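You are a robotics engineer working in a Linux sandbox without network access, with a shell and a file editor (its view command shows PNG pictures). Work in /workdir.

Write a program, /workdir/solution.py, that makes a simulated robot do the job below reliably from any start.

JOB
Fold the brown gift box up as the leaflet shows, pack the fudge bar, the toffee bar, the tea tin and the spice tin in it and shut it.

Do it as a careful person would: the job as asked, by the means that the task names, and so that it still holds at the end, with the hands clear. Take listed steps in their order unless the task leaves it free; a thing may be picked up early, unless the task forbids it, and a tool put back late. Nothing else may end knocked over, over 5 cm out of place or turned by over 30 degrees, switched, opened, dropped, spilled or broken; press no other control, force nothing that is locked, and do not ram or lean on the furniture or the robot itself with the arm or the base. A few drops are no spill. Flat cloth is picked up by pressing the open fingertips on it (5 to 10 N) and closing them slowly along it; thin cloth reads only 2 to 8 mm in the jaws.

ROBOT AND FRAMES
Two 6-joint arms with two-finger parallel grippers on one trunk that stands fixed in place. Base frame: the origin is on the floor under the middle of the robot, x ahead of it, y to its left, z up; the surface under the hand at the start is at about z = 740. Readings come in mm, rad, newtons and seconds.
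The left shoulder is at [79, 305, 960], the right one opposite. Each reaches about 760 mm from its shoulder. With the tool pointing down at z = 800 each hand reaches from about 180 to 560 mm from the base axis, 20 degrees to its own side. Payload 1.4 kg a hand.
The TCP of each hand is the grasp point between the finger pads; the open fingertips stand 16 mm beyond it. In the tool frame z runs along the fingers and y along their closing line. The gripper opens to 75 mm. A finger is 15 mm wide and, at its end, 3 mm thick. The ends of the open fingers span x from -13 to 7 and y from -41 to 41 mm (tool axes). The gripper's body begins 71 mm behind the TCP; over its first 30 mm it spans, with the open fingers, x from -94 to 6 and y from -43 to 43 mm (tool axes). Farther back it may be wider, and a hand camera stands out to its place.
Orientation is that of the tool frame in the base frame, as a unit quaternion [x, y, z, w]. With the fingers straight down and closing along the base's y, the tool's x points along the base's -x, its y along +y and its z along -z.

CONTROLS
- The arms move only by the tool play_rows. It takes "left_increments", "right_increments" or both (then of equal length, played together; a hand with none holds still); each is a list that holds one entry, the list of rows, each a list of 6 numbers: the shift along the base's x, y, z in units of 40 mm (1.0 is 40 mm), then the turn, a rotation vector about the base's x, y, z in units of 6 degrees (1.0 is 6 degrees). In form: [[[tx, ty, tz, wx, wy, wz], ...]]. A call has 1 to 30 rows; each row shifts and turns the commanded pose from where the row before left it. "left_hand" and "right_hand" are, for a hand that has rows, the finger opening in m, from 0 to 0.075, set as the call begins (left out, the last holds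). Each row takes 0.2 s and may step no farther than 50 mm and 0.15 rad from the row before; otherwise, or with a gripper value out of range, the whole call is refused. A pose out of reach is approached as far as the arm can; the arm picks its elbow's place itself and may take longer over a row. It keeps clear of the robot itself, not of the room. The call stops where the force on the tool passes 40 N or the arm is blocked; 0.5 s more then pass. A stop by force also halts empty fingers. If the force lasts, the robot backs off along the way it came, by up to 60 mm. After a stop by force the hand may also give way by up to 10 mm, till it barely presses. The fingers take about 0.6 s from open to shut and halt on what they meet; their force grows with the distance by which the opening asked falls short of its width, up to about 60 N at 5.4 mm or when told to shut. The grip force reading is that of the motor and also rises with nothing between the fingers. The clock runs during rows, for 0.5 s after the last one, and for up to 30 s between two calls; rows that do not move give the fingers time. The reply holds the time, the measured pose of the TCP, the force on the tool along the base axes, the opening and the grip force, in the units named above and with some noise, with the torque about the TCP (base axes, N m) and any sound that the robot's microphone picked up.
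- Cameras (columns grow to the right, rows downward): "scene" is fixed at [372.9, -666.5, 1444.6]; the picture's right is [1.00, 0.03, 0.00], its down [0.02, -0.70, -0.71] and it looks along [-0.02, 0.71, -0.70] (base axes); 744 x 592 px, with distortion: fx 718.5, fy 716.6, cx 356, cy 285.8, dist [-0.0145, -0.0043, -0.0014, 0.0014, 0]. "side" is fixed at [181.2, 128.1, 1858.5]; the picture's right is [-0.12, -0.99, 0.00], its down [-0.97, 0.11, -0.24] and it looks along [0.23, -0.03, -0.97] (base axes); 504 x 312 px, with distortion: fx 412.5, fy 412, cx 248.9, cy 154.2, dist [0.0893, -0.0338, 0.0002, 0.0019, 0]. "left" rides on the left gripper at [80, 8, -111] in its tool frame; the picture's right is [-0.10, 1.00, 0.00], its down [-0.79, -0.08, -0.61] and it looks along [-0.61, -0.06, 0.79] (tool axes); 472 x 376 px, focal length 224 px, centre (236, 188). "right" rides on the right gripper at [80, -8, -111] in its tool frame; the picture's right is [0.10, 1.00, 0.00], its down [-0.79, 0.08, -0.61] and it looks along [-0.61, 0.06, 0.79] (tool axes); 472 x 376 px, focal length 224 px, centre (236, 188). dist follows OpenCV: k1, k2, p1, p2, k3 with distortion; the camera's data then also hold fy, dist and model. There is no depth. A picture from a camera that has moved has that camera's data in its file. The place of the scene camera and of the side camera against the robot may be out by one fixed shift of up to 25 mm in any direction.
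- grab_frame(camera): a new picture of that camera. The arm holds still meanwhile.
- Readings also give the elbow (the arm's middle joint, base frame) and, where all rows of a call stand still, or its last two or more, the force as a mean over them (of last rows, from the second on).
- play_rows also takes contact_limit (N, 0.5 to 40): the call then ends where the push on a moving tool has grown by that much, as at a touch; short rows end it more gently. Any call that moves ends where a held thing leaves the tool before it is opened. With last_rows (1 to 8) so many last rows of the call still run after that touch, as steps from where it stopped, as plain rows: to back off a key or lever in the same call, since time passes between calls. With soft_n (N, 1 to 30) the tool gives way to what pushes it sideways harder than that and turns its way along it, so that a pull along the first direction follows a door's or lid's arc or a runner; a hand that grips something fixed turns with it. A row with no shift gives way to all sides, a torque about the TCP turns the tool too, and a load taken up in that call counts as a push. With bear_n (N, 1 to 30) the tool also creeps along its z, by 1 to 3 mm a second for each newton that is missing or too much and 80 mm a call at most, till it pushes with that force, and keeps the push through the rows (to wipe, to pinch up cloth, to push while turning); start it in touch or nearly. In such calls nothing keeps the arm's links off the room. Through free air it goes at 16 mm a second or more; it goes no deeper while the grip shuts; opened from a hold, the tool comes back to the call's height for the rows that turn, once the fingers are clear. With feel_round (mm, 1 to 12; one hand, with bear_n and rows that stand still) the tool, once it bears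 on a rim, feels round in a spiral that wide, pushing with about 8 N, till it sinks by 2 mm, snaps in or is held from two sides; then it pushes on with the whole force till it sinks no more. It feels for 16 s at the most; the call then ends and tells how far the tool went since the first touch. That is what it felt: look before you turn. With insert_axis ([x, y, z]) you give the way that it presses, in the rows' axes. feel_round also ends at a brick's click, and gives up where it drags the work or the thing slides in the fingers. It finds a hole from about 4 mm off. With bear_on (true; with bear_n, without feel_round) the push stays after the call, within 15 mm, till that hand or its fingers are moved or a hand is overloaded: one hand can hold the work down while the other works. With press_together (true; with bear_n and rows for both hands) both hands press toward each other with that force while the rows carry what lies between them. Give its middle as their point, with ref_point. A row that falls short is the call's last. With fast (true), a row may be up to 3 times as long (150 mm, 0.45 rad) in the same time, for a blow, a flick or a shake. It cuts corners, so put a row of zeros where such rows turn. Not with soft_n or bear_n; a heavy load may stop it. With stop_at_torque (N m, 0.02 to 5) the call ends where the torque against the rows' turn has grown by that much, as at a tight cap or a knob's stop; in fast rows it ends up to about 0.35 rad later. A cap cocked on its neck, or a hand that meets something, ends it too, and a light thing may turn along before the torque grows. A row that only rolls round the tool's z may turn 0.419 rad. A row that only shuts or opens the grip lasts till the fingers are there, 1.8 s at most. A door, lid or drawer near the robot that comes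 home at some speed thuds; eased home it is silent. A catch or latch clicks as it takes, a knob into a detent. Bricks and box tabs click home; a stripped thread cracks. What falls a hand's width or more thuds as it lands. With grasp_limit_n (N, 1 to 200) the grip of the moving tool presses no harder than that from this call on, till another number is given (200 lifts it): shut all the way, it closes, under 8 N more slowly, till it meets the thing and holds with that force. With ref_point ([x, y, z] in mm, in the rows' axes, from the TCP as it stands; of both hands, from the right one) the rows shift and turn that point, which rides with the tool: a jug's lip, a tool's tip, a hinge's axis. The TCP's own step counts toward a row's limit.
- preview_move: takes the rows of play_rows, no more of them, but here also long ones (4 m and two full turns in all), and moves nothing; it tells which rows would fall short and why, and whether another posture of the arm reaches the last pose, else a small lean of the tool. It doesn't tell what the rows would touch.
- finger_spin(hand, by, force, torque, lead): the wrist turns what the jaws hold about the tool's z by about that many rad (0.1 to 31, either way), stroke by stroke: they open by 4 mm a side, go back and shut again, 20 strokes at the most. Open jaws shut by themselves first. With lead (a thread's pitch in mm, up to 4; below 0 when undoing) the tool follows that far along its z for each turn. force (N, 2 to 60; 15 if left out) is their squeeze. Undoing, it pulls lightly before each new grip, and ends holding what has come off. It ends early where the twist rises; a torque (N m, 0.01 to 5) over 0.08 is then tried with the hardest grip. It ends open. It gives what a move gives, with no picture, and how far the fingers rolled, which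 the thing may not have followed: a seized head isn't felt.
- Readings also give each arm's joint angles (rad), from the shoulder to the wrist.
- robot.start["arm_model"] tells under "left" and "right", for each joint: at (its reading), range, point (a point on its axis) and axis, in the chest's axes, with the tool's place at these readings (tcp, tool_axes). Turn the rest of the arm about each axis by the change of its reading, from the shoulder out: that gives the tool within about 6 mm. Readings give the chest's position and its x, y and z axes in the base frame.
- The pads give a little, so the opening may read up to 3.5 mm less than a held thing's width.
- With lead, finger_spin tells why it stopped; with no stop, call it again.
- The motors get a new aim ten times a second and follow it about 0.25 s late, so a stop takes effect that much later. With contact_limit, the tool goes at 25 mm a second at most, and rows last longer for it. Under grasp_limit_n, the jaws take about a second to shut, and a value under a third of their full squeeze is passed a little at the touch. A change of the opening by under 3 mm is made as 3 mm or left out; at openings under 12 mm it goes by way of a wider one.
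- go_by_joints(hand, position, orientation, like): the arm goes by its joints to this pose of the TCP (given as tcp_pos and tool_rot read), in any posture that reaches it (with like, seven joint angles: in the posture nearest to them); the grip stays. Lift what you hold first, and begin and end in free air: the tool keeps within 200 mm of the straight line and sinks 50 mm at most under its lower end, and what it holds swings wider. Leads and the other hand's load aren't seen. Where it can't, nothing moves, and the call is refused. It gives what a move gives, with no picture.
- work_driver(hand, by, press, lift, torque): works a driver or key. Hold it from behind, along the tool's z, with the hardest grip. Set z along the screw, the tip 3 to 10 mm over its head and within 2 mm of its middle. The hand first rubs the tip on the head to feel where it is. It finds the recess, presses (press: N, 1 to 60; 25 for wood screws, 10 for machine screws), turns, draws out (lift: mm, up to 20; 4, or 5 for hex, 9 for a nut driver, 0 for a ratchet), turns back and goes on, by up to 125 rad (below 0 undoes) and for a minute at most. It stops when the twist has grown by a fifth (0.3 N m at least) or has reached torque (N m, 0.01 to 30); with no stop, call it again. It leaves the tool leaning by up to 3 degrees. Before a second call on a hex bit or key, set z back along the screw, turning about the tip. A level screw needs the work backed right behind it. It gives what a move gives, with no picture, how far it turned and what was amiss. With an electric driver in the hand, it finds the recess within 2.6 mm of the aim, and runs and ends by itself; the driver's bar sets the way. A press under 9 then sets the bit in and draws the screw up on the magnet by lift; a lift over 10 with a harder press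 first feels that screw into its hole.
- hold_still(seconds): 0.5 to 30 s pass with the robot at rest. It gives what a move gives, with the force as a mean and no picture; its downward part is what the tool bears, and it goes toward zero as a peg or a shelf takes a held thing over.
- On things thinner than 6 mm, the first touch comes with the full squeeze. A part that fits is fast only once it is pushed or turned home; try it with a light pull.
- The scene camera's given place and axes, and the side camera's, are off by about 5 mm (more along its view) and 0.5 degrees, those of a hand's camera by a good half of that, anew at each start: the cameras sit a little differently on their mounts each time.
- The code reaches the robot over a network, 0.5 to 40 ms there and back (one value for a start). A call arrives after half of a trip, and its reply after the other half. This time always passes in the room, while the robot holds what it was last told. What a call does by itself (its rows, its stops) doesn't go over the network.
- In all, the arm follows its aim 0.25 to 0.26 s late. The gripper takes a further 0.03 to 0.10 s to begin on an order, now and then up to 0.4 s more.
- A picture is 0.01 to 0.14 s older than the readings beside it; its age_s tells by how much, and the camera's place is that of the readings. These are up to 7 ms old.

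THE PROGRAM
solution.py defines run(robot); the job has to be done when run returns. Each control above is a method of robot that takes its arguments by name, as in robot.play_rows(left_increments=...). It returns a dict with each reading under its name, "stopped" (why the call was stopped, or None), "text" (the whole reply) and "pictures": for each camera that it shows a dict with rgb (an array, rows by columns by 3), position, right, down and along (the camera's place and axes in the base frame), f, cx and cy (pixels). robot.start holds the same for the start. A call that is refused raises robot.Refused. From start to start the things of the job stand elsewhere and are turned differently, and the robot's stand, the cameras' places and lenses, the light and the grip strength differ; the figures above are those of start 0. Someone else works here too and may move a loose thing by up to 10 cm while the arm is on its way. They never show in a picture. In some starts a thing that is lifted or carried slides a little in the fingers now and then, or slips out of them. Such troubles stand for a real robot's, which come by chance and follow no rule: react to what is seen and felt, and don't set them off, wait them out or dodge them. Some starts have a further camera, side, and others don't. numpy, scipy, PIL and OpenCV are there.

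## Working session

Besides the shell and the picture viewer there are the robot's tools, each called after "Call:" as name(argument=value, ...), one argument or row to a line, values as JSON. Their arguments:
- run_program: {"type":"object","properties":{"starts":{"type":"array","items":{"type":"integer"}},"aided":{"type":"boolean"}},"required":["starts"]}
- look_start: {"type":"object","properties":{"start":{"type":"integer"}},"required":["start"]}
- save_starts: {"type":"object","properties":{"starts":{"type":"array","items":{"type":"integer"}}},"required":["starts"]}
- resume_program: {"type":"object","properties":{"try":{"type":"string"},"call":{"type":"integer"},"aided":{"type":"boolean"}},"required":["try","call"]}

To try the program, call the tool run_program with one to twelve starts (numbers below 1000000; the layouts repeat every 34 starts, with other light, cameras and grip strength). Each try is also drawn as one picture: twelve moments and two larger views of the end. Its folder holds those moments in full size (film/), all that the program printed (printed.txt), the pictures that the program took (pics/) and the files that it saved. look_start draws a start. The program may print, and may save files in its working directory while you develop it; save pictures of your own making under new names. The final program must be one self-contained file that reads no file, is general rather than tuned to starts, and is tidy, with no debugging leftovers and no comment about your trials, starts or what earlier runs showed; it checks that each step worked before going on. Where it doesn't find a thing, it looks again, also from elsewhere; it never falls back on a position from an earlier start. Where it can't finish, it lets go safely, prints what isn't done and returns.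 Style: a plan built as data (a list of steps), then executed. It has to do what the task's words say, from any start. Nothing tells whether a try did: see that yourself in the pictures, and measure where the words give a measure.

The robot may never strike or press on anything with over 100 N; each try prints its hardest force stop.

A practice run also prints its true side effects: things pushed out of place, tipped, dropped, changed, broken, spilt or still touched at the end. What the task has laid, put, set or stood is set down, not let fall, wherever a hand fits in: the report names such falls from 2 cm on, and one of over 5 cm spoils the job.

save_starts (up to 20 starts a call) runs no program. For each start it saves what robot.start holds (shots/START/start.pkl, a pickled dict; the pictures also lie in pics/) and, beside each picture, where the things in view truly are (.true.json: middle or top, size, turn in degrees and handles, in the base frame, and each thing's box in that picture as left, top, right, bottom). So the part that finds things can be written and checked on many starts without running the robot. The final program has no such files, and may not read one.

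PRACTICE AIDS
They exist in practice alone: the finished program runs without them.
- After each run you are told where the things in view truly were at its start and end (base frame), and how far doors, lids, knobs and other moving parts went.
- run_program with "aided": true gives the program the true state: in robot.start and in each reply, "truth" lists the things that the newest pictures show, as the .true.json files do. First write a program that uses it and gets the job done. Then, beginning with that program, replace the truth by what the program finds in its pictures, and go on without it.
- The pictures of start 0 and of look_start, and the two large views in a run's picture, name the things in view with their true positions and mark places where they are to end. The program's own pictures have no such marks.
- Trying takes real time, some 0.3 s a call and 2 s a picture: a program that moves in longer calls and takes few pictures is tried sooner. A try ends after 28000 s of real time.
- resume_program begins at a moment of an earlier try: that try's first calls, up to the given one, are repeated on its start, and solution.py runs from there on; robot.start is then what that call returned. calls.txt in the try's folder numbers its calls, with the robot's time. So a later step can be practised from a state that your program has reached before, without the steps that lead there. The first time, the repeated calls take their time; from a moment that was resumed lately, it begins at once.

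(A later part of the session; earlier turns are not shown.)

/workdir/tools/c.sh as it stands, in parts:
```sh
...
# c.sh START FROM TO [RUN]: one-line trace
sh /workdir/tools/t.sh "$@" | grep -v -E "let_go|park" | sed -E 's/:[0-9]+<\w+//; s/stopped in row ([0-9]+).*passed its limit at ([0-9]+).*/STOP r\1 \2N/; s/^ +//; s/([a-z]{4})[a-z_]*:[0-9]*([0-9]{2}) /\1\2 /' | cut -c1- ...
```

```bash
cd /workdir && cat src/c_look.py; ls runs | tail -30; cat tools/dev.py
```

```text
# ---------------------------------------------------------------- looking

FLAT = dict.fromkeys(PANELS, 0.0)
Shot = namedtuple('Shot', 'picture joints on_tool')
FINGERTIPS = [(4.7, -40, 14.8), (4.7, 39.6, 14.8)]
SWAYING = {'near side': 15, 'far side': 15, 'back wall': 0}
LOOKOUTS = [(330, 450, 10), (330, 170, 10), (320, 130, -12), (320, 380, -12), (430, 330, 25)]


def is_sound(match):
    return match.seen > max(35, match.missed)


def line_up(picture, box):
    """Corrects a camera's pose by the flat blank in its picture."""
    starts = [nudged(box, (x, y, 0)) for x, y in ((0, 0), *product((-16, 16), repeat=2))]
    match = max((match_box([picture], start, FLAT, box_play=(0, 0)) for start in starts), key=merit)
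    picture.pose = box @ inverse(match.box) @ match.camera


def sight_fingertips(pictures):
    """The pixels of the tips of the open fingers, which are dark and stay put in all pictures of their hand's camera."""
    value, tips = np.median([picture.value for picture in pictures], 0), []
    for left in 140, 235:
        window = cv2.resize(value[135:195, left:left + 95], None, fx=4, fy=4, interpolation=cv2.INTER_CUBIC)
        _, patches, sizes, _ = cv2.connectedComponentsWithStats(np.uint8(window < np.percentile(window, (3, 50)).mean()))
        tips.append(np.argwhere(patches == 1 + sizes[1:, 4].argmax())[:500].mean(0)[::-1] / 4 + (left, 135) - 0.375)
    return np.array(tips)


def fit_arms(shots, box):
    """Sets the arms' errors so that they explain their cameras' views of the blank; gives its place and the worst misfit."""
    play, views = np.diag(np.repeat([0.7, 0.2], 3) ** 2), {}
    for arm in shots:
        matches = [(shot, match_box([shot.picture], box, FLAT, box_play=(0, 0))) for shot in shots[arm]]
        views[arm] = [(shot, inverse(match.camera @ FOCUS) @ box, np.linalg.inv(np.linalg.cholesky(match.spread[3:, 3:] / 4 + play)))
                      for shot, match in matches if match.seen > max(40, 1.5 * match.missed)]
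        require(len(views[arm]) > 1, f'the {arm.name} camera does not make out the blank')
    tips = {arm: sight_fingertips([shot.picture for shot in shots[arm]]) for arm in shots}

    def misfits(arm, blank):
        shot = shots[arm][0]
        parts = [2 * np.ravel(shot.picture.pixels(place(inverse(shot.on_tool @ arm.mount), FINGERTIPS)) - tips[arm])]
        for shot, to_camera, whiten in views[arm]:
            shift, spin = gap(np.eye(4), to_camera @ inverse(blank) @ arm.true_pose(shot.joints) @ shot.on_tool @ arm.mount @ FOCUS)
            parts.append(whiten @ np.r_[shift, np.degrees(spin)])
        return np.concatenate(parts)

    def errors(values):
        for arm, own in zip(shots, np.split(values[3:], 2)):
            arm.assume(own)
        misfit = np.concatenate([misfits(arm, nudged(box, values)) for arm in shots])
        return np.r_[values[3:], np.sign(misfit) * 2 * np.log1p(misfit ** 2 / 4) ** 0.5]

    values = least_squares(errors, np.zeros(3 + 2 * len(ERROR_SPREAD)), ftol=1e-4, max_nfev=30).x
    errors(values)
    return nudged(box, values), max(np.median(abs(misfits(arm, nudged(box, values)))) + (len(views[arm]) < 4) for arm in shots)


class Looking:
    """Finds and follows the box and the sweets."""

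    def picture(self, arm=None):
        """A new picture by an arm's camera, or else by the scene camera."""
        camera = arm.name if arm else 'scene'
        picture = Picture(self.robot.grab_frame(camera=camera)['pictures'][camera])
        if arm:
            picture.pose = arm.pose @ inverse(arm.read) @ picture.given @ arm.mount
        if self.scene is not None:
            picture.pose, picture.play = (picture.pose, (0.7, 0.25)) if arm else (self.scene, (2.5, 0.1))
        return picture

    def pictures_around(self, arms):
        """Pictures of the whole table, one by one, from more and more places."""
        yield self.picture()
        for arm in arms:
            self.park(self.other(arm))
            for x, y, lean in LOOKOUTS:
                self.hands.travel(arm, arm.nearest(way(on_table(x, arm.side * y, 90), (0, 0, 195), lean=lean)), 195, grip=0)
                yield self.picture(arm)
            self.park(arm)

    def find_blank(self):
        self.scene = None
        self.park(*self.hands.arms)
        for picture in self.pictures_around(self.hands.arms):
            places = (search_box(picture, on_table(450, y, 0), FLAT, range(0, 360, 5), 170) for y in (-170, 0, 170))
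            match = max((match_box([picture], box, FLAT, reaches=(9, 6, 4, 4)) for box in places), key=merit)
            if match.seen > max(70, 1.5 * match.missed):
                self.mirror = np.sign(match.box[1, 1])
                self.box = match.box @ np.diag([self.mirror, 1, 1, 1])
                return
        raise Trouble('the flat box is not in sight')

    def viewpoints(self, arm, count=7):
        """Postures, as unlike as can be, in which an arm keeps to its own side and its camera sees much of the blank."""
        toward, rim, options = -arm.side * heading(place(self.box, (0, 60, 0)) - arm.base), self.rim()[::4], []
        picture = Picture(self.robot.start['pictures'][arm.name])
        for joints in np.radians(self.dice.uniform((toward - 30, 0, 40, -10, 55, -100), (toward + 30, 65, 130, 82, 125, 100), (4000, 6))):
            pose = arm.chain(joints)[0]
            x, y, z = place(pose, [TIP, (-44, 0, -130), (80, 0, -111)]).T
            if 90 < z[0] - TABLE < 170 and pose[2, 2] < -0.7 and x.max() < 560 and (y * arm.side).min() > -70 and arm.room(joints) > 5:
                picture.pose = pose @ arm.camera
                pixels = picture.project(rim)
                clear = picture.shows(pixels, 15) & (pixels[:, 1] < np.maximum(150, 80 + abs(pixels[:, 0] - 236)))
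                options.append((clear @ norm(rim - picture.pose[:3, 3]) ** -0.5, joints))
        require(len(options) > count, f'the {arm.name} camera cannot get a view of the blank')
        good = [joints for _, joints in sorted(options, key=lambda option: -option[0])[:max(count, len(options) // 3)]]
        chosen = good[:1]
        while len(chosen) < count:
            chosen.append(max(good, key=lambda joints: norm((joints - chosen) * (1, 1, 1, 1, 1.5, 0.6)).min()))
        return sorted(chosen, key=lambda joints: joints[5] * arm.side)

    def circle_blank(self, arm):
        shots = []
        for joints in self.viewpoints(arm):
            self.hands.travel(arm, Way(arm.true_pose(joints)), 70, grip=75)
            picture = self.picture(arm)
            picture.play = (15, 3)
            line_up(picture, self.box)
            shots.append(Shot(picture, arm.joints, inverse(arm.read) @ picture.given))
        self.park(arm)
        return shots

    def calibrate(self):
        """Finds the flat blank and uses it as a gauge for the errors of the arms' readings and of the cameras' poses."""
        self.find_blank()
        self.park(*self.hands.arms)
        before, shots = self.picture(), {arm: self.circle_blank(arm) for arm in self.hands.arms}
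        for _ in range(3):
            self.box, misfit = fit_arms(shots, self.box)
            for arm in shots:
                arm.pose, arm.goal = arm.true_pose(arm.joints), Way(arm.true_pose(arm.aim))
                for picture, joints, on_tool in shots[arm]:
                    picture.pose, picture.play = arm.true_pose(joints) @ on_tool @ arm.mount, (6, 1.5)
        line_up(before, self.box)
        first, after = match_box([before], self.box, FLAT, box_play=(0, 0), reaches=(9, 6, 4, 4)), self.picture()
        after.pose, after.play = first.camera, (0, 0)
        again = match_box([after], self.box, FLAT, box_play=(0, 0), reaches=(4,))
        require(misfit < 1.5 and again.seen > 0.7 * first.seen - 10, 'the views of the blank do not agree')
        self.scene = first.camera if is_sound(first) else before.given

    def look(self, arm, guesses=(), edges=(), pinned=False):
        """Updates the box's place from an arm's camera and the scene camera.

        Each guess is a list of ways in which some panels may be bent; the one that fits best is taken and refined.
        The panels named as edges are measured by their cut edges. A pinned box that the hands hide is taken to have stayed put.
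        """
        pictures, angles = [self.picture(arm), self.picture()], dict(self.angles)
        swaying = [panel for panel, least in SWAYING.items() if least < abs(angles[panel]) != 90]

        def best_fit(boxes):
            by_scene = match_box(pictures[1:], self.box, angles, swaying).box
            fits = [match_box(pictures, box, angles, swaying, reaches=(6, 4, 4)) for box in (self.box, by_scene)]
            fits += [match_box(pictures, box, angles, swaying) for box in boxes]
            return max(fits, key=lambda fit: merit(fit) - min(35, 0.3 * norm(gap(self.box, fit.box)[0]) ** 2))

        match = best_fit([self.box])
        if match.seen < 2 * match.missed + 20:
            places = [search_box(picture, self.box, angles, range(-40, 41, 5), radius) for picture in pictures for radius in (50, 140)]
            match = best_fit([self.box, *places])
        for panel in edges:
            angles[panel] = sight_cut_edge(pictures[0], match.box, angles, panel) + 0.01
        for bends in guesses:
            best = max((match_box(pictures, match.box, {**angles, **bend}, sorted({*bend, *swaying}), (3, 1), (14, 9, 6, 4), 4)
                        for bend in bends), key=merit)
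            angles.update({panel: best.angles[panel] for panel in bends[0]})
        if guesses or edges:
            match = best_fit([self.box, match.box])
        require(pinned or is_sound(match), 'the box does not look as it should')
        self.box, self.angles = match.box if is_sound(match) else self.box, angles

    def overlook(self, hand, y):
        """Brings a hand over the box's middle line, from where raised panels stand out against the table."""
        arm = self.arm(hand)
        self.park(self.other(arm))
        self.hands.travel(arm, arm.nearest(way(self.site((0, y), (1, 0), (0, ENDS[hand])), (0, 0, 110))), 100, grip=0)
        return arm

    def inspect(self, hand, y, guesses=(), edges=()):
        self.look(self.overlook(hand, y), guesses, edges)

    def spot_sweets(self, picture, names):
        """Notes where a picture shows some sweets; gives those that it does not show."""
        sightings = {name: sight_sweet(picture, SWEETS[name]) for name in names}
        self.sweets.update({name: found[0].site for name, found in sightings.items() if found})
        return [name for name in names if not sightings[name]]

    def find_sweets(self, names=SWEETS):
        known = [self.sweets[name][1, 3] for name in names if name in self.sweets]
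        for picture in self.pictures_around(sorted(self.hands.arms, key=lambda arm: -arm.side * sum(known))):
            names = self.spot_sweets(picture, names)
            if not names:
                return
        raise Trouble(f'the {names[0]} is not in sight')
057_start201
057_start202
057_start203
057_start204
057_start205
057_start206
057_start207
057_start208
057_start209
057_start210
057_start211
058_start204
058_start210
059_start212
059_start213
059_start214
059_start215
059_start216
059_start217
059_start218
059_start219
059_start220
059_start221
059_start222
059_start223
060_start214
060_start215
060_start220
060_start223
061_start220
"""development harness round core.py: trace.txt (all calls), sum.txt (steps, looks), log.pkl (looks), ck_N.pkl (before step N)"""
import sys,os,pickle,traceback;sys.path[:0]=['/workdir/tools','/workdir']
import numpy as np,core
from core import *
DRY=sys.argv[0].endswith('dry.py')
if DRY:core.require=lambda c,m,r=core.require:r(c or 'pressed home' in m,m)
ab=lambda n:{'floor':'-','front wall':'FW','back wall':'BW','wall top':'wt','inner wall':'iw','lid':'lid','flap':'flap'}.get(n) or ''.join(w[0] for w in n.split())
fi=lambda v:','.join('%d'%round(x) for x in v)
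def caller():
    f=sys._getframe();o=[]
    while f:
        if f.f_code.co_filename.endswith(('core.py','solution.py')) and f.f_code.co_name not in('move','run','execute','travel'):o.append(f.f_code.co_name[:8]+(':%d'%f.f_lineno if not o else ''))
        f=f.f_back
    return '<'.join(o[:1+(o[0][:4] in('appr','park','insp'))]) if o else ''
class Spy:
    def __init__(s,robot):
        s.r=robot;s.start=dict(robot.start);s.Refused=robot.Refused;s.truth={};s.log=[];s.errs=[];s.n=0;s.note(robot.start);s.last=robot.start;s.job=None;s.prev={}
        s.tr=open('trace.txt','w',buffering=1);s.su=open('sum.txt','w',buffering=1)
        s0=pickle.load(open('/workdir/shots/0/start.pkl','rb'));s.start.setdefault('arm_model',s0['arm_model']);s.start['pictures']=s.start.get('pictures') or s0['pictures']
    def say(s,*a):print(*a,file=s.tr);print(*a,file=s.su)
    def note(s,r):
        for t in r.get('truth',[]): s.truth[t['name'].replace('brown gift box ','')]=t
    def angles(s):
        m=s.job.mirror
        return {**FLAT,**{n.replace('lid ','').replace('right','far' if m>0 else 'near').replace('left','near' if m>0 else 'far'):t['now'] for n,t in s.truth.items() if 'now' in t}}
    def box(s):
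        b=s.truth['brown gift box'];return s.job.G@on_table(*b['centre'][:2],b['yaw'])@np.diag([s.job.mirror,1,1,1])
    def state(s):
        if 'brown gift box' not in s.truth:return ''
        b=s.truth['brown gift box'];B=s.box();D={'B':(*map(int,B[:2,3]),int(heading(B[:,0])),b['tilt'])}
        D.update({ab(n):round(a) for n,a in s.angles().items()})
        D.update({n[:3]:(*map(int,place(s.job.G,s.truth[n]['centre'])),s.truth[n]['tilt']) for n in SWEETS if n in s.truth})
        ch={k:v for k,v in D.items() if np.abs(np.subtract(v,s.prev.get(k,0))).max()>2.5};s.prev.update(ch)
        return ' '.join(f'{k}:{v}'.replace(' ','') for k,v in ch.items())
    def play_rows(s,**k):
        r=s.r.play_rows(**k);s.n+=1;s.note(r);s.last=r;h='left' if 'left_increments' in k else 'right'
        a=[x for x in s.job.hands.arms if x.name==h][0];a.take(r);e=place(a.pose,TIP)-place(a.goal.pose,TIP)
        s.errs.append((h,a.aim,a.joints,a.sense,a.bias,a.goal.wrench,caller()))
        extra=[l[:150] for l in r['text'].split('\n') if not l.startswith(('left_','right_','chest','time_s','stops so')) and 'joints allow' not in l and l.strip()!='heard: click, click']
        line=f"{s.n} {caller()} {h[0]} e{fi(e)} F{fi(r[h+'_contact_force'])} w{r[h+'_width']:.0f}",s.state(),*extra
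        s.say(*line) if extra else print(*line,file=s.tr)
        return r
    def grab_frame(s,camera):
        r=s.r.grab_frame(camera=camera);s.n+=1;s.note(r);s.data=r['pictures'][camera];return r
    def go_by_joints(s,**k):s.n+=1;s.last=s.r.go_by_joints(**k);return s.last
    def hold_still(s,**k):s.n+=1;s.last=s.r.hold_still(**k);s.note(s.last);return s.last
class Dev(Job):
    crutch=False
    def __init__(s,robot):
        spy=Spy(robot);spy.job=s;s.G=np.eye(4);super().__init__(spy)
    def picture(s,arm=None):
        p=super().picture(arm);R=s.robot
        R.log.append(dict(n=R.n,who=caller(),data=R.data,pose=p.pose,play=p.play,arm=arm and arm.name,joints=arm and arm.joints,read=arm and arm.read,box=s.box,angles=dict(s.angles),truth=dict(R.truth),G=s.G));return p
    def look(s,arm,guesses=(),edges=(),pinned=False):
        R=s.robot
        if DRY:
            s.angles.update({k:-35 for k in edges if s.angles[k]==0})
            for g in guesses:
                s.angles.update(min(g,key=lambda b:sum(abs(s.angles[k]-v-(35 if 'ear' in k and s.angles[k]==0 else 0)+(15 if g[0][k]==4 else 0)) for k,v in b.items())))
            return
        old=s.box
        try:super().look(arm,guesses,edges,pinned)
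        finally:
            names=list(dict.fromkeys(k for g in guesses for k in g[0]))+list(edges);e=R.log[-1];e.update(guesses=guesses,edges=edges)
            if 'brown gift box' in R.truth:
                A=R.angles();d,w=gap(R.box(),s.box);e.update(tbox=R.box(),tangles=A);bad=norm(d)>7 or abs(w[2])>.04 or any(abs(s.angles[k]-A[k])>7 for k in names)
                line=f'   look {R.n} {caller()} err {fi([*d[:2],np.degrees(w[2])])}',*[f'{ab(k)} {s.angles[k]:.0f}/{A[k]:.0f}' for k in names]
                R.say(*line,'VISION') if bad else print(*line,file=R.tr)
                if s.crutch and bad:
                    s.angles.update({k:A[k] for k in names})
                    if norm(d)>6 or abs(w[2])>.05:s.box=R.box()
            else:print(f'   look {R.n} {caller()} moved {fi(gap(old,s.box)[0][:2])}',*[f'{ab(k)} {s.angles[k]:.0f}' for k in names],file=R.tr)
    def seat_tabs(s):
        if DRY:s.hands.heard='click'
        super().seat_tabs()
    def choose_grip(s,name,site):
        g=super().choose_grip(name,site);print('   grip',name,fi(site[:2,3]),*((g.arm.name,*g[1:]) if g else '-'),file=s.robot.tr);return g
    def spot_sweets(s,picture,names,*a):
        if DRY:return list(names) if s.angles['flap']==90 else []
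        left=super().spot_sweets(picture,names,*a);R=s.robot;R.log[-1]['sweets']=list(names)
        print('   spot',R.n,*[n[:3]+(' -' if n in left else ' '+fi((s.sweets[n][:3,3]-(place(s.G,R.truth[n]['centre']) if n in R.truth else 0))[:2])) for n in names],file=R.tr);return left
def go(robot,resume=None,until=99,crutch=False):
    j=Dev(robot);R=j.robot;first=0;core.print=lambda *a:R.say('!!',R.n,*a)
    if resume:
        first=resume[1];d,j.hands.arms,R.n,R.truth=pickle.load(open('/workdir/runs/%s/ck_%d.pkl'%resume,'rb'));j.__dict__.update(d)
        if DRY:
            for a in j.hands.arms:robot.set(a.name,a.command,a.aim)
    j.crutch=crutch
    try:
        for i,step in list(enumerate(PLAN))[first:until]:
            if DRY and i==0:
                j.mirror=np.sign(cos(R.truth['brown gift box']['yaw']));j.box=R.box();j.scene=np.eye(4);j.sweets={n:on_table(*R.truth[n]['centre'][:2],R.truth[n]['yaw']+90) for n in SWEETS};continue
            if not DRY and i>first:
                j.hands.take(R.hold_still(seconds=.5))
                pickle.dump(({k:v for k,v in j.__dict__.items() if k not in('robot','hands')},j.hands.arms,R.n,R.truth),open(f'ck_{i}.pkl','wb'))
            n=R.n;A0=R.angles();ok=j.execute(step)
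            if i==0 and ok and R.truth:j.G=j.box@inverse(R.box());R.say('gauge',fi([*(j.box[:2,3]-R.truth['brown gift box']['centre'][:2]),heading(j.G[:,0])]),'mirror',j.mirror,*[fi(np.degrees(a.offsets)) for a in j.hands.arms])
            A=R.angles();R.say(f"== {i} {step.title.replace('the ','')} {n}-{R.n} t{R.last['time_s']:.0f}",*[f'{ab(k)}:{A[k]:.0f}' for k in A if abs(A[k]-A0[k])>3])
            if not ok:break
        else:
            if until>=len(PLAN):j.let_go();R.say('DONE',*[f'{ab(k)}:{a:.0f}' for k,a in R.angles().items() if abs(a-90)>3 and k!='floor'])
    except Exception:R.say(traceback.format_exc()[-700:])
    finally:
        if not DRY:pickle.dump(dict(log=R.log,errs=R.errs),open('log.pkl','wb'))
```

```bash
cd /workdir && ls runs/059_start220 runs/059_start214 runs/061_start220 runs/060_start220; cat tools/probe.py; sed -n 290,310p runs/059_start220/calls.txt | cut -c1-220; df -h . | tail -1
```

```text
runs/059_start214:
calls.txt
film.png
printed.txt
solution.py

runs/059_start220:
calls.txt
film.png
printed.txt
solution.py

runs/060_start220:
calls.txt
ck_1.pkl
ck_10.pkl
ck_11.pkl
ck_12.pkl
ck_13.pkl
ck_14.pkl
ck_15.pkl
ck_16.pkl
ck_17.pkl
ck_18.pkl
ck_19.pkl
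ck_2.pkl
ck_20.pkl
ck_3.pkl
ck_4.pkl
ck_5.pkl
ck_6.pkl
ck_7.pkl
ck_8.pkl
ck_9.pkl
film
film.png
log.pkl
pics
printed.txt
solution.py
sum.txt
trace.txt

runs/061_start220:
calls.txt
film
film.png
pics
printed.txt
probe.pkl
reply.txt
solution.py
def run(robot):
    import pickle
    o=[robot.start]+[robot.grab_frame(camera=c) for c in('scene','left','right')]
    pickle.dump(o,open('probe.pkl','wb'))
    open('reply.txt','w').write(robot.start.get('text',''))
290 461.8 s grab_frame
291 465.4 s play_rows
292 469.4 s play_rows
293 471.4 s play_rows
294 475.6 s play_rows
295 476.7 s play_rows
296 479.9 s play_rows
297 481.1 s play_rows
298 481.8 s play_rows
299 486.4 s play_rows
300 487.8 s play_rows
301 489.8 s play_rows
302 491.0 s play_rows
303 492.7 s play_rows
304 493.5 s play_rows
305 494.3 s go_by_joints
306 495.0 s go_by_joints
307 496.2 s play_rows
308 497.7 s play_rows
309 498.9 s play_rows
310 500.4 s play_rows
/dev/vda        252G  3.0G   79G   4% /
```

```bash
cd /workdir && for r in 060_start214 060_start215 060_start220 060_start223; do echo == $r; grep -n "seat_tab\|lock_fro\|roll_fro" runs/$r/trace.txt | cut -c1-150; done
```

```text
== 060_start214
218:257 roll_fro:1147 r e0,-1,-1 F0,0,2 w0 
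219:258 roll_fro:1148 r e-1,-1,-1 F-1,-1,2 w0 
220:259 roll_fro:1149 r e0,-5,-2 F-1,-2,1 w0 FW:66 wt:4 iw:4
221:260 roll_fro:1150 r e-1,-7,-6 F0,-1,1 w50 FW:84
222:261 roll_fro:1154 r e-1,1,-1 F2,-2,-2 w50 FW:90
223:262 roll_fro:1155 r e0,-7,0 F0,2,4 w50 wt:98 iw:56
224:263 seat_tab:1161 r e-1,1,8 F0,-1,6 w28 
225:264 seat_tab:1162 r e-1,-2,1 F2,-1,0 w13 wt:73 iw:100
226:265 seat_tab:1161 r e0,-1,1 F0,-1,2 w28 
227:266 seat_tab:1162 r e0,-6,-6 F4,6,-2 w9 wt:66 iw:114
228:267 seat_tab:1164 r e1,-7,-4 F-2,0,0 w10 wt:72 iw:108
229:268 seat_tab:1165 r e2,-7,-6 F0,2,18 w10 B:(378,-110,0,0) wt:80 iw:100
230:269 seat_tab:1166 r e-1,-5,-5 F5,1,-3 w10 
231:270 seat_tab:1169 r e0,-1,0 F3,1,-1 w24 
232:271 seat_tab:1170 r e0,-1,1 F0,1,-1 w24 
237:   look 277 inspect:778<lock_fro err 2,0,0
238:278 lock_fro:1191 r e-5,0,-2 F-3,-2,2 w0 
239:279 lock_fro:1192 r e-2,3,0 F0,0,25 w0 wt:90 iw:89
240:280 lock_fro:1194 r e-1,0,1 F2,1,-2 w0 
== 060_start215
240:280 roll_fro:1147 l e0,0,-1 F0,-1,2 w0 
241:281 roll_fro:1148 l e0,0,-1 F-3,-1,3 w0 
242:282 roll_fro:1149 l e0,5,-2 F-3,2,3 w0 FW:64 wt:5 iw:4
243:283 roll_fro:1150 l e0,9,-4 F-1,1,1 w50 FW:80
244:284 roll_fro:1154 l e-3,0,-4 F-1,1,-2 w50 FW:88
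245:285 roll_fro:1155 l e-1,8,2 F-3,-1,4 w50 wt:98 iw:59 ns:90
246:286 seat_tab:1161 l e-1,-2,8 F1,2,5 w28 iw:54
247:287 seat_tab:1162 l e-1,1,2 F0,0,0 w12 wt:71 iw:104
248:288 seat_tab:1161 l e1,0,0 F1,0,2 w28 
249:289 seat_tab:1162 l e2,5,-6 F5,-6,0 w9 B:(384,108,0,0) wt:67 iw:113
250:290 seat_tab:1164 l e2,6,-4 F-2,-2,0 w10 wt:70 iw:110
251:291 seat_tab:1165 l e2,1,-3 F0,0,1 w10 wt:79 iw:101 stopped in row 11 (left hand): the force on the tool passed its limit at 40 N (the readings ar
268:   look 313 inspect:778<lock_fro err 2,-1,0
269:314 lock_fro:1191 l e-2,0,-1 F-4,2,0 w0 
270:315 lock_fro:1192 l e0,-3,1 F-1,1,25 w0 wt:90 iw:90
271:316 lock_fro:1194 l e0,0,3 F-1,0,-2 w0 
== 060_start220
264:304 roll_fro:1147 r e-1,0,-1 F0,0,1 w0 
265:305 roll_fro:1148 r e-1,1,-2 F-1,-1,2 w0 
266:306 roll_fro:1149 r e-1,-6,-2 F0,-2,1 w0 FW:67 wt:4 iw:3
267:307 roll_fro:1150 r e-2,-8,-4 F0,-2,1 w50 FW:84
268:308 roll_fro:1154 r e-4,-1,-3 F0,-2,-3 w50 FW:90
269:309 roll_fro:1155 r e0,-8,1 F-1,3,3 w50 wt:98 iw:54
270:310 seat_tab:1161 r e-2,-1,11 F0,-3,5 w28 
271:311 seat_tab:1162 r e-1,-3,4 F0,-3,2 w13 wt:73 iw:100
272:312 seat_tab:1161 r e-2,-1,0 F1,0,0 w28 
273:313 seat_tab:1162 r e-1,-7,-7 F3,6,-2 w9 wt:64 iw:116
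274:314 seat_tab:1164 r e0,-8,-5 F-3,1,0 w10 wt:70 iw:110
275:315 seat_tab:1165 r e2,-8,-5 F0,2,18 w10 wt:80 iw:101
276:316 seat_tab:1166 r e-2,-5,-5 F3,-2,0 w10 
277:317 seat_tab:1169 r e0,-1,-3 F5,2,-2 w25 
278:318 seat_tab:1170 r e2,-1,3 F1,0,-1 w25 
283:   look 324 inspect:778<lock_fro err 0,1,0
284:325 lock_fro:1191 r e-1,2,-2 F1,0,2 w0 
285:326 lock_fro:1192 r e-2,3,1 F1,-1,25 w0 wt:90 iw:89
286:327 lock_fro:1194 r e2,1,0 F-1,-1,-2 w0 
== 060_start223
264:306 roll_fro:1147 l e1,-1,1 F0,0,2 w0 
265:307 roll_fro:1148 l e0,-1,2 F1,1,2 w0 
266:308 roll_fro:1149 l e2,5,0 F0,2,2 w0 FW:65 wt:5 iw:4
267:309 roll_fro:1150 l e1,5,-4 F0,2,1 w50 FW:82
268:310 roll_fro:1154 l e0,-2,-2 F0,2,-3 w50 FW:89
269:311 roll_fro:1155 l e1,6,0 F-2,-2,4 w50 wt:98 iw:58
270:312 seat_tab:1161 l e1,-2,10 F1,0,5 w28 iw:53
271:313 seat_tab:1162 l e1,0,4 F1,1,2 w12 wt:72 iw:101
272:314 seat_tab:1161 l e-1,1,-1 F-3,2,2 w28 
273:315 seat_tab:1162 l e0,6,-7 F4,-6,-3 w9 B:(384,104,0,1) wt:65 iw:115
274:316 seat_tab:1164 l e0,6,-5 F-2,-1,1 w10 wt:69 iw:111
275:317 seat_tab:1165 l e1,5,-8 F0,-3,16 w10 wt:80 iw:100
276:318 seat_tab:1166 l e-1,3,-6 F5,-2,0 w10 
277:319 seat_tab:1169 l e0,1,-1 F2,-2,-1 w24 
278:320 seat_tab:1170 l e0,-1,-1 F-1,0,-2 w24 
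283:   look 326 inspect:778<lock_fro err 1,0,0
284:327 lock_fro:1191 l e-3,0,-2 F-1,1,0 w0 
285:328 lock_fro:1192 l e-1,-4,-1 F-1,0,23 w0 wt:89 iw:90
286:329 lock_fro:1194 l e2,-1,2 F-1,1,-1 w0 
```

```bash
cd /workdir && for d in runs/05[1-8]_* runs/060_*; do [ -f $d/trace.txt ] || continue; echo "$(basename $d): $(grep 'seat_tab\|lock_fro:' $d/trace.txt | sed -E 's/^[0-9]+ (seat_tab|lock_fro):[0-9]+ [lr] //; s/B:\([^)]*\)//; s/iw:[0-9]+//; s/stopped in row ([0-9]+).*/STOP\1/; s/e-?[0-9]+,-?[0-9]+,-?[0-9]+ //' | awk '{printf "%s|", $0}' | sed -E 's/F-?[0-9]+,-?[0-9]+,-?[0-9] //g; s/  +/ /g; s/ \|/|/g')"; done | cut -c1-260
```

```text
051_start38: w28|w11 wt:71|w10|F0,-2,18 w10 wt:81 heard: click, click|w24|w24|w0|F1,-1,23 w0 wt:89|w0|
051_start49: w28|w10 wt:70|w10|F2,3,19 w10 wt:80 heard: click, click|w24|w24|w0|F1,-1,25 w0 wt:89|w0|
051_start51: w28|w10 wt:70|w10 wt:79|F2,-3,18 w11 heard: click, click|w24|w24|w0|F-2,2,25 w0 wt:91|w0|
051_start55: w28|w12 wt:71|w10|F1,-3,17 w10 wt:81 heard: click, click|w19 STOP2|w28|w9|w10|F1,-5,20 w10|w28|w9 wt:78|w10|F1,-4,20 w10|w28|w9|w10|F2,-3,18 w10|w32 STOP1|w28|w9|w10|F1,-1,20 w10|w23 STOP2|w0|F2,-1,22 w0 wt:89|w0|
051_start60: 
051_start62: w28|w14 wt:76|w28|w9 wt:68 ns:88|w10 wt:75|F0,3,19 w10 wt:80 heard: click, click|w24|w24|w0|F1,1,24 w0 wt:89|w0|
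052_start63: w28|w14 wt:74|w15 wt:71|F1,-5,22 w15|w12|w28|w9|w10|F0,-3,20 w10 wt:80|w10|w24|w24|w0|F0,0,26 w0 wt:89|w0|
052_start68: w28|w12 wt:71|w12|F2,5,20 w10 wt:80|w10|w24|w24|w0|F0,-1,26 w0 wt:89|w0|
052_start69: w28|w9 wt:70|w10 wt:77|F1,-3,21 w10 wt:80|w10|w24|w24|w0|F0,0,25 w0 wt:89|w0|
052_start70: w28|w11 wt:70|w11|F1,-3,18 w11 wt:81|w10|w24|w24|w0|F2,0,25 w0 wt:89|w0|
052_start71: w28|w12 wt:72|w13|w9 wt:76 STOP6|w0|F0,1,26 w0 wt:89|w0|
052_start94: w28|w12 wt:71|w13|F3,3,21 w10 wt:77|w10|w29|w9|w10|F1,1,22 w10 wt:80|w10|w24|w24|w0|F0,1,25 w0 wt:90|w0|
053_start107: w28|w10 wt:70|w10|F2,4,19 w10 wt:80|w10|w24|w24|w0|F0,0,25 w0 wt:90|w0|
053_start109: w28|w12 wt:72|w13 wt:69|w10 STOP12|w28|w9|w10|F-1,4,21 w10 wt:80|w9|w24|w24|w0|F0,0,25 w0 wt:89|w0|
053_start110: w28|w14 wt:75|w15 wt:72|F0,4,23 w15|w14|w28|w9 wt:69|w10 wt:77|F1,3,19 w11 wt:80|w10|w24|w24|w0|F1,0,22 w0 wt:89|w0|
053_start111: w28|w13 wt:74|w14 wt:71|w13 STOP12|w28|w9|w10|F2,-3,20 w10|w9|w24|w24|w0|F0,1,26 w0 wt:90|w0|
053_start112: w28|w9 wt:76|w10 wt:80|F2,4,20 w10|w10|w24|w24|w0|F0,-1,26 w0 wt:89|w0|
053_start113: w28|w11 wt:70|w10|F2,-3,20 w10 wt:80|w9|w24|w24|w0|F1,1,25 w0 wt:89|w0|
053_start114: 
053_start116: w28|w12 wt:72|w13 wt:69|F1,-4,20 w11 wt:77|w9|w28|w9|w10|F-1,-2,20 w10 wt:80|w10|w24|w24|w0|F0,0,25 w0 wt:90|w0|
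054_start114: w26|w9 wt:76|w10 wt:80|F2,-4,18 w10|w9|w24|w24|w0|F1,0,24 w0 wt:90|w0|
054_start118: w28|w14 wt:74|w28|w9 wt:66|w10 wt:72|F0,2,19 w10 wt:80|w10|w24|w24|w0|F0,0,25 w0 wt:92|w0|
054_start120: w28|w9 wt:72|w10 wt:79|F2,-4,20 w10|w10|w24|w24|w0|F0,0,24 w0 wt:90|w0|
054_start121: w28|w10 wt:70|w10|F1,-3,20 w10 wt:80|w10|w24|w24|w0|F1,0,24 w0 wt:89|w0|
054_start122: w28|w9 wt:76|w10 wt:80|F2,3,19 w11|w10|w24|w24|w0|F0,0,24 w0 wt:89|w0|
054_start124: w28|w11 wt:70|w28|w9 wt:63|w10 wt:72|F2,2,21 w10 wt:79|w10|w24|w24|w0|F0,-1,25 w0 wt:90|w0|
054_start126: w28|w12 wt:71|w28|w9 wt:65|w10 wt:73|F1,2,20 w10 wt:80|w10|w24|w24|w0|F0,-1,25 w0 wt:89|w0|
054_start127: w28|w9 wt:70|w10 wt:79|F0,-2,20 w10|w9|w24|w24|w0|F-2,2,26 w0 wt:90|w0|
054_start129: w28|w10 wt:70|w10 wt:78|F1,1,21 w10|w10|w24|w24|w0|F1,-1,24 w0 wt:89|w0|
054_start132: w28|w15 wt:79|w28|w9 wt:71|w10 wt:76|F0,2,18 w10 wt:80|w10|w24|w24|w0|F0,0,24 w0 wt:90|w0|
054_start133: w28|w10 wt:70|w10|F2,-2,23 w11 wt:81|w10|w24|w24|w0|F0,1,27 w0 wt:89|w0|
054_start135: w28|w14 wt:76|w28|w9 wt:66|w10 wt:70|F1,1,19 w10 wt:80|w9|w24|w24|w0|F1,0,24 w0 wt:89|w0|
055_start114: 
056_start114: 
058_start204: 
058_start210: 
060_start214: w28|w13 wt:73|w28|w9 wt:66|w10 wt:72|F0,2,18 w10 wt:80|w10|w24|w24|w0|F0,0,25 w0 wt:90|w0|
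060_start215: w28|w12 wt:71|w28|w9 wt:67|w10 wt:70|w10 wt:79 STOP11|w0|F-1,1,25 w0 wt:90|w0|
060_start220: w28|w13 wt:73|w28|w9 wt:64|w10 wt:70|F0,2,18 w10 wt:80|w10|w25|w25|w0|F1,-1,25 w0 wt:90|w0|
060_start223: w28|w12 wt:72|w28|w9 wt:65|w10 wt:69|F0,-3,16 w10 wt:80|w10|w24|w24|w0|F-1,0,23 w0 wt:89|w0|
```

```bash
cd /workdir && cat runs/059_start220/printed.txt; echo; cat runs/059_start214/printed.txt; echo; cat runs/059_start215/printed.txt; for s in 200 201 202 203 204 205 206 207 208 209 210 211; do echo "$s: $(cat runs/057_start$s/printed.txt | tr '\n' '|')"; done;  for s in 212 213 216 217 218 219 221 222 223; do echo "$s: $(cat runs/059_start$s/printed.txt | tr '\n' '|')"; done
```

```text
lock the front wall: the right hand was held up
lock the front wall: the right hand was held up
lock the front wall: the tabs have not clicked home
lock the front wall: the right hand was held up
pack the tea tin: the left hand cannot reach
pack the spice tin: the spice tin is not where it was put
The box is folded, packed and shut.

shut the lid: the lid does not stay shut
shut the lid: the left hand was held up
The box is folded, packed and shut.

pack the tea tin: the tea tin is not between the fingers
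pack the tea tin: the tea tin does not stay put
pack the tea tin: the tea tin is not between the fingers
pack the tea tin: the tea tin does not stay put
pack the tea tin: the tea tin is not between the fingers
pack the tea tin: the tea tin does not stay put
Not done: pack the tea tin, pack the spice tin, shut the lid
200: The box is folded, packed and shut.|
201: lock the front wall: the left hand was held up|pack the spice tin: the spice tin is not between the fingers|The box is folded, packed and shut.|
202: The box is folded, packed and shut.|
203: The box is folded, packed and shut.|
204: make room: the right hand was held up|The box is folded, packed and shut.|
205: The box is folded, packed and shut.|
206: The box is folded, packed and shut.|
207: The box is folded, packed and shut.|
208: The box is folded, packed and shut.|
209: The box is folded, packed and shut.|
210: fold the far side up: the far side does not stay up|fold the far side up: the far side does not stay up|fold the far side up: the far side does not stay up|fold the far side up: the far side does not stay up|Not done: fold the far side up, square the sides, fold the front ears in, fold the back ears in, straighten the far side, start the front wall, lock the front wall, fold the near wing, fold the far wing, fold the flap, square the wings, fold the back wall up, pack the toffee bar, pack the spice tin, pack the fudge bar, pack the tea tin, shut the lid|
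211: The box is folded, packed and shut.|
212: pack the toffee bar: the toffee bar is not between the fingers|The box is folded, packed and shut.|
213: The box is folded, packed and shut.|
216: fold the near side up: the near side is not between the fingers|The box is folded, packed and shut.|
217: pack the spice tin: the spice tin is not between the fingers|The box is folded, packed and shut.|
218: The box is folded, packed and shut.|
219: pack the tea tin: the left hand was held up|The box is folded, packed and shut.|
221: The box is folded, packed and shut.|
222: The box is folded, packed and shut.|
223: fold the back wall up: the back wall does not stay up|fold the back wall up: the back wall does not stay up|The box is folded, packed and shut.|
```

```bash
cd /workdir && sed -n '470,600p' runs/059_start214/calls.txt | awk '{printf "%s:%s:%s ", $1,$2,substr($4,1,4)}'; echo; echo; sed -n '400,560p' runs/059_start215/calls.txt | awk '{printf "%s:%s:%s ", $1,$2,substr($4,1,4)}'; echo; grep -n "swing_li\|tuck_fla\|is_shut" runs/060_start214/trace.txt | cut -c1-170
```

```text
470:736.0:play 471:736.0:grab 472:739.6:play 473:744.8:play 474:744.8:grab 475:746.0:play 476:747.1:play 477:750.8:play 478:757.0:play 479:758.8:play 480:759.8:play 481:761.1:play 482:762.4:play 483:762.4:grab 484:766.1:play 485:769.9:play 486:769.9:grab 487:771.2:play 488:772.3:play 489:775.6:play 490:779.8:play 491:781.5:play 492:782.5:play 493:783.8:play 494:784.7:play 495:784.7:grab 496:786.1:play 497:786.1:grab 498:787.1:grab 499:787.1:grab 500:795.9:play 501:797.4:play 502:801.2:play 503:806.1:play 504:808.1:play 505:809.4:play 506:809.4:grab 507:809.4:grab 508:813.6:play 509:816.4:play 510:818.1:play 511:819.1:play 512:820.8:play 513:821.9:play 514:822.9:play 515:825.0:play 516:826.7:play 517:828.7:play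 518:832.4:play 519:836.6:play 520:836.6:grab 521:836.7:grab 522:836.8:grab 523:841.8:play 524:843.3:play 525:844.4:play 526:845.9:play 527:848.7:play 528:850.0:play 529:850.0:grab 530:852.6:play 531:852.6:grab 532:852.6:grab 533:854.5:play 534:854.5:grab 535:854.7:grab 536:854.7:grab 537:860.9:play 538:862.4:play 539:866.4:play 540:867.1:go_b 541:867.8:go_b 542:869.0:play 543:870.5:play 544:871.6:play 545:873.2:play 546:877.0:play 547:880.5:play 548:880.5:grab 549:883.1:play 550:883.1:grab 551:883.2:grab 552:885.0:play 553:885.0:grab 554:885.2:grab 555:885.3:grab 556:888.6:play 557:890.1:play 558:891.2:play 559:892.8:play 560:895.5:play 561:896.9:play 

400:600.1:play 401:600.9:play 402:602.0:play 403:603.1:play 404:604.2:play 405:605.8:play 406:606.9:play 407:608.0:play 408:608.8:play 409:610.5:play 410:612.4:play 411:612.4:grab 412:612.4:grab 413:615.8:play 414:615.8:grab 415:615.8:grab 416:617.5:play 417:618.3:play 418:620.6:play 419:621.5:play 420:623.0:play 421:625.9:play 422:628.7:play 423:629.8:play 424:630.7:play 425:631.6:play 426:631.6:grab 427:631.6:grab 428:636.8:play 429:636.8:grab 430:636.9:grab 431:640.0:play 432:643.8:play 433:645.3:play 434:647.4:play 435:647.4:grab 436:647.4:grab 437:650.8:play 438:653.0:play 439:653.9:play 440:654.8:play 441:655.7:play 442:657.4:play 443:659.8:play 444:659.8:grab 445:659.8:grab 446:661.6:play 447:663.7:play 448:664.6:play 449:665.5:play 450:666.4:play 451:667.3:play 452:668.8:play 453:670.2:play 454:671.7:play 455:674.8:play 456:676.7:play 457:676.7:grab 458:676.8:grab 459:680.9:play 460:683.5:play 461:683.5:grab 462:683.5:grab 463:685.2:play 464:686.5:play 465:691.2:play 466:695.0:play 467:696.3:play 468:697.4:play 469:698.3:play 470:700.6:play 471:700.6:grab 472:700.7:grab 473:708.6:play 474:708.6:grab 475:709.8:play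 476:710.9:play 477:714.6:play 478:719.9:play 479:721.7:play 480:722.6:play 481:723.9:play 482:724.8:play 483:724.8:grab 484:728.6:play 485:732.4:play 486:732.4:grab 487:733.6:play 488:734.7:play 489:738.4:play 490:744.2:play 491:745.9:play 492:746.8:play 493:748.1:play 494:749.0:play 495:749.0:grab 496:753.6:play 497:757.3:play 498:757.3:grab 499:758.5:play 500:759.7:play 501:765.8:play 502:766.9:play 503:768.4:play 504:769.5:play 505:771.1:play 506:775.2:play 507:776.5:play 508:776.5:grab 509:779.3:play 510:779.3:grab 511:779.3:grab 512:784.4:play 513:784.4:grab 514:788.7:play 515:788.8:grab 516:792.2:play 517:792.2:grab 518:795.1:play 519:795.1:grab 520:798.3:play 521:798.3:grab 522:803.0:play 523:803.0:grab 524:806.5:play 525:806.5:grab 526:809.3:play 527:809.3:grab 528:812.5:play 529:812.5:grab 530:817.2:play 531:817.2:grab 532:820.6:play 533:820.6:grab 534:823.5:play 535:823.5:grab 536:826.7:play 537:826.8:grab 538:831.3:play 539:831.3:grab 540:834.9:play 541:834.9:grab 542:837.4:play 543:837.4:grab 544:842.0:play 545:842.0:grab 546:845.5:play 547:845.5:grab 548:848.4:play 549:848.4:grab 550:849.6:play 551:851.1:play 552:852.2:play 553:853.7:play 554:857.5:play 555:858.8:play 556:858.8:grab 557:861.5:play 558:861.6:grab 559:861.6:grab 560:866.8:play 
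462:   look 516 is_shut:1269 err 1,-1,0 BW 27/32 lid 5/-0
463:517 swing_li:1225 r e0,0,-1 F0,0,1 w0 
464:518 swing_li:1226 r e1,0,3 F-1,0,14 w0 
465:519 swing_li:1227 l e1,0,0 F-1,0,1 w70 
466:520 swing_li:1230 l e0,4,-6 F-5,4,4 w70 BW:90 lid:50 fbe:90
467:521 swing_li:1231 r e0,0,0 F0,0,-2 w0 
468:522 swing_li:1232 l e1,3,-6 F-2,3,3 w70 lid:66
469:   look 524 swing_li:1234 err 1,0,0 lid 67/66
470:525 tuck_fla:1251 r e0,0,0 F-2,-3,1 w37 
471:526 tuck_fla:1252 r e-2,3,-1 F-5,-5,0 w37 flap:116
472:527 tuck_fla:1253 r e-2,8,-1 F0,1,3 w38 BW:87 lid:82 flap:102
473:528 tuck_fla:1254 l e0,8,-3 F-4,3,7 w70 BW:90 flap:96
474:529 tuck_fla:1255 r e-1,1,-1 F0,1,-4 w37 lid:92 flap:88
475:530 tuck_fla:1256 l e2,9,-1 F-1,4,18 w71 
476:531 tuck_fla:1257 r e0,1,0 F1,1,2 w0 
477:532 tuck_fla:1258 r e-2,-5,-8 F1,-1,16 w0 
478:533 tuck_fla:1259 r e-1,1,0 F-1,0,-3 w0 
479:534 tuck_fla:1260 l e0,0,-3 F0,0,-1 w70 
482:   look 539 is_shut:1269 err 1,-1,-1 BW 85/88 lid 91/92
```

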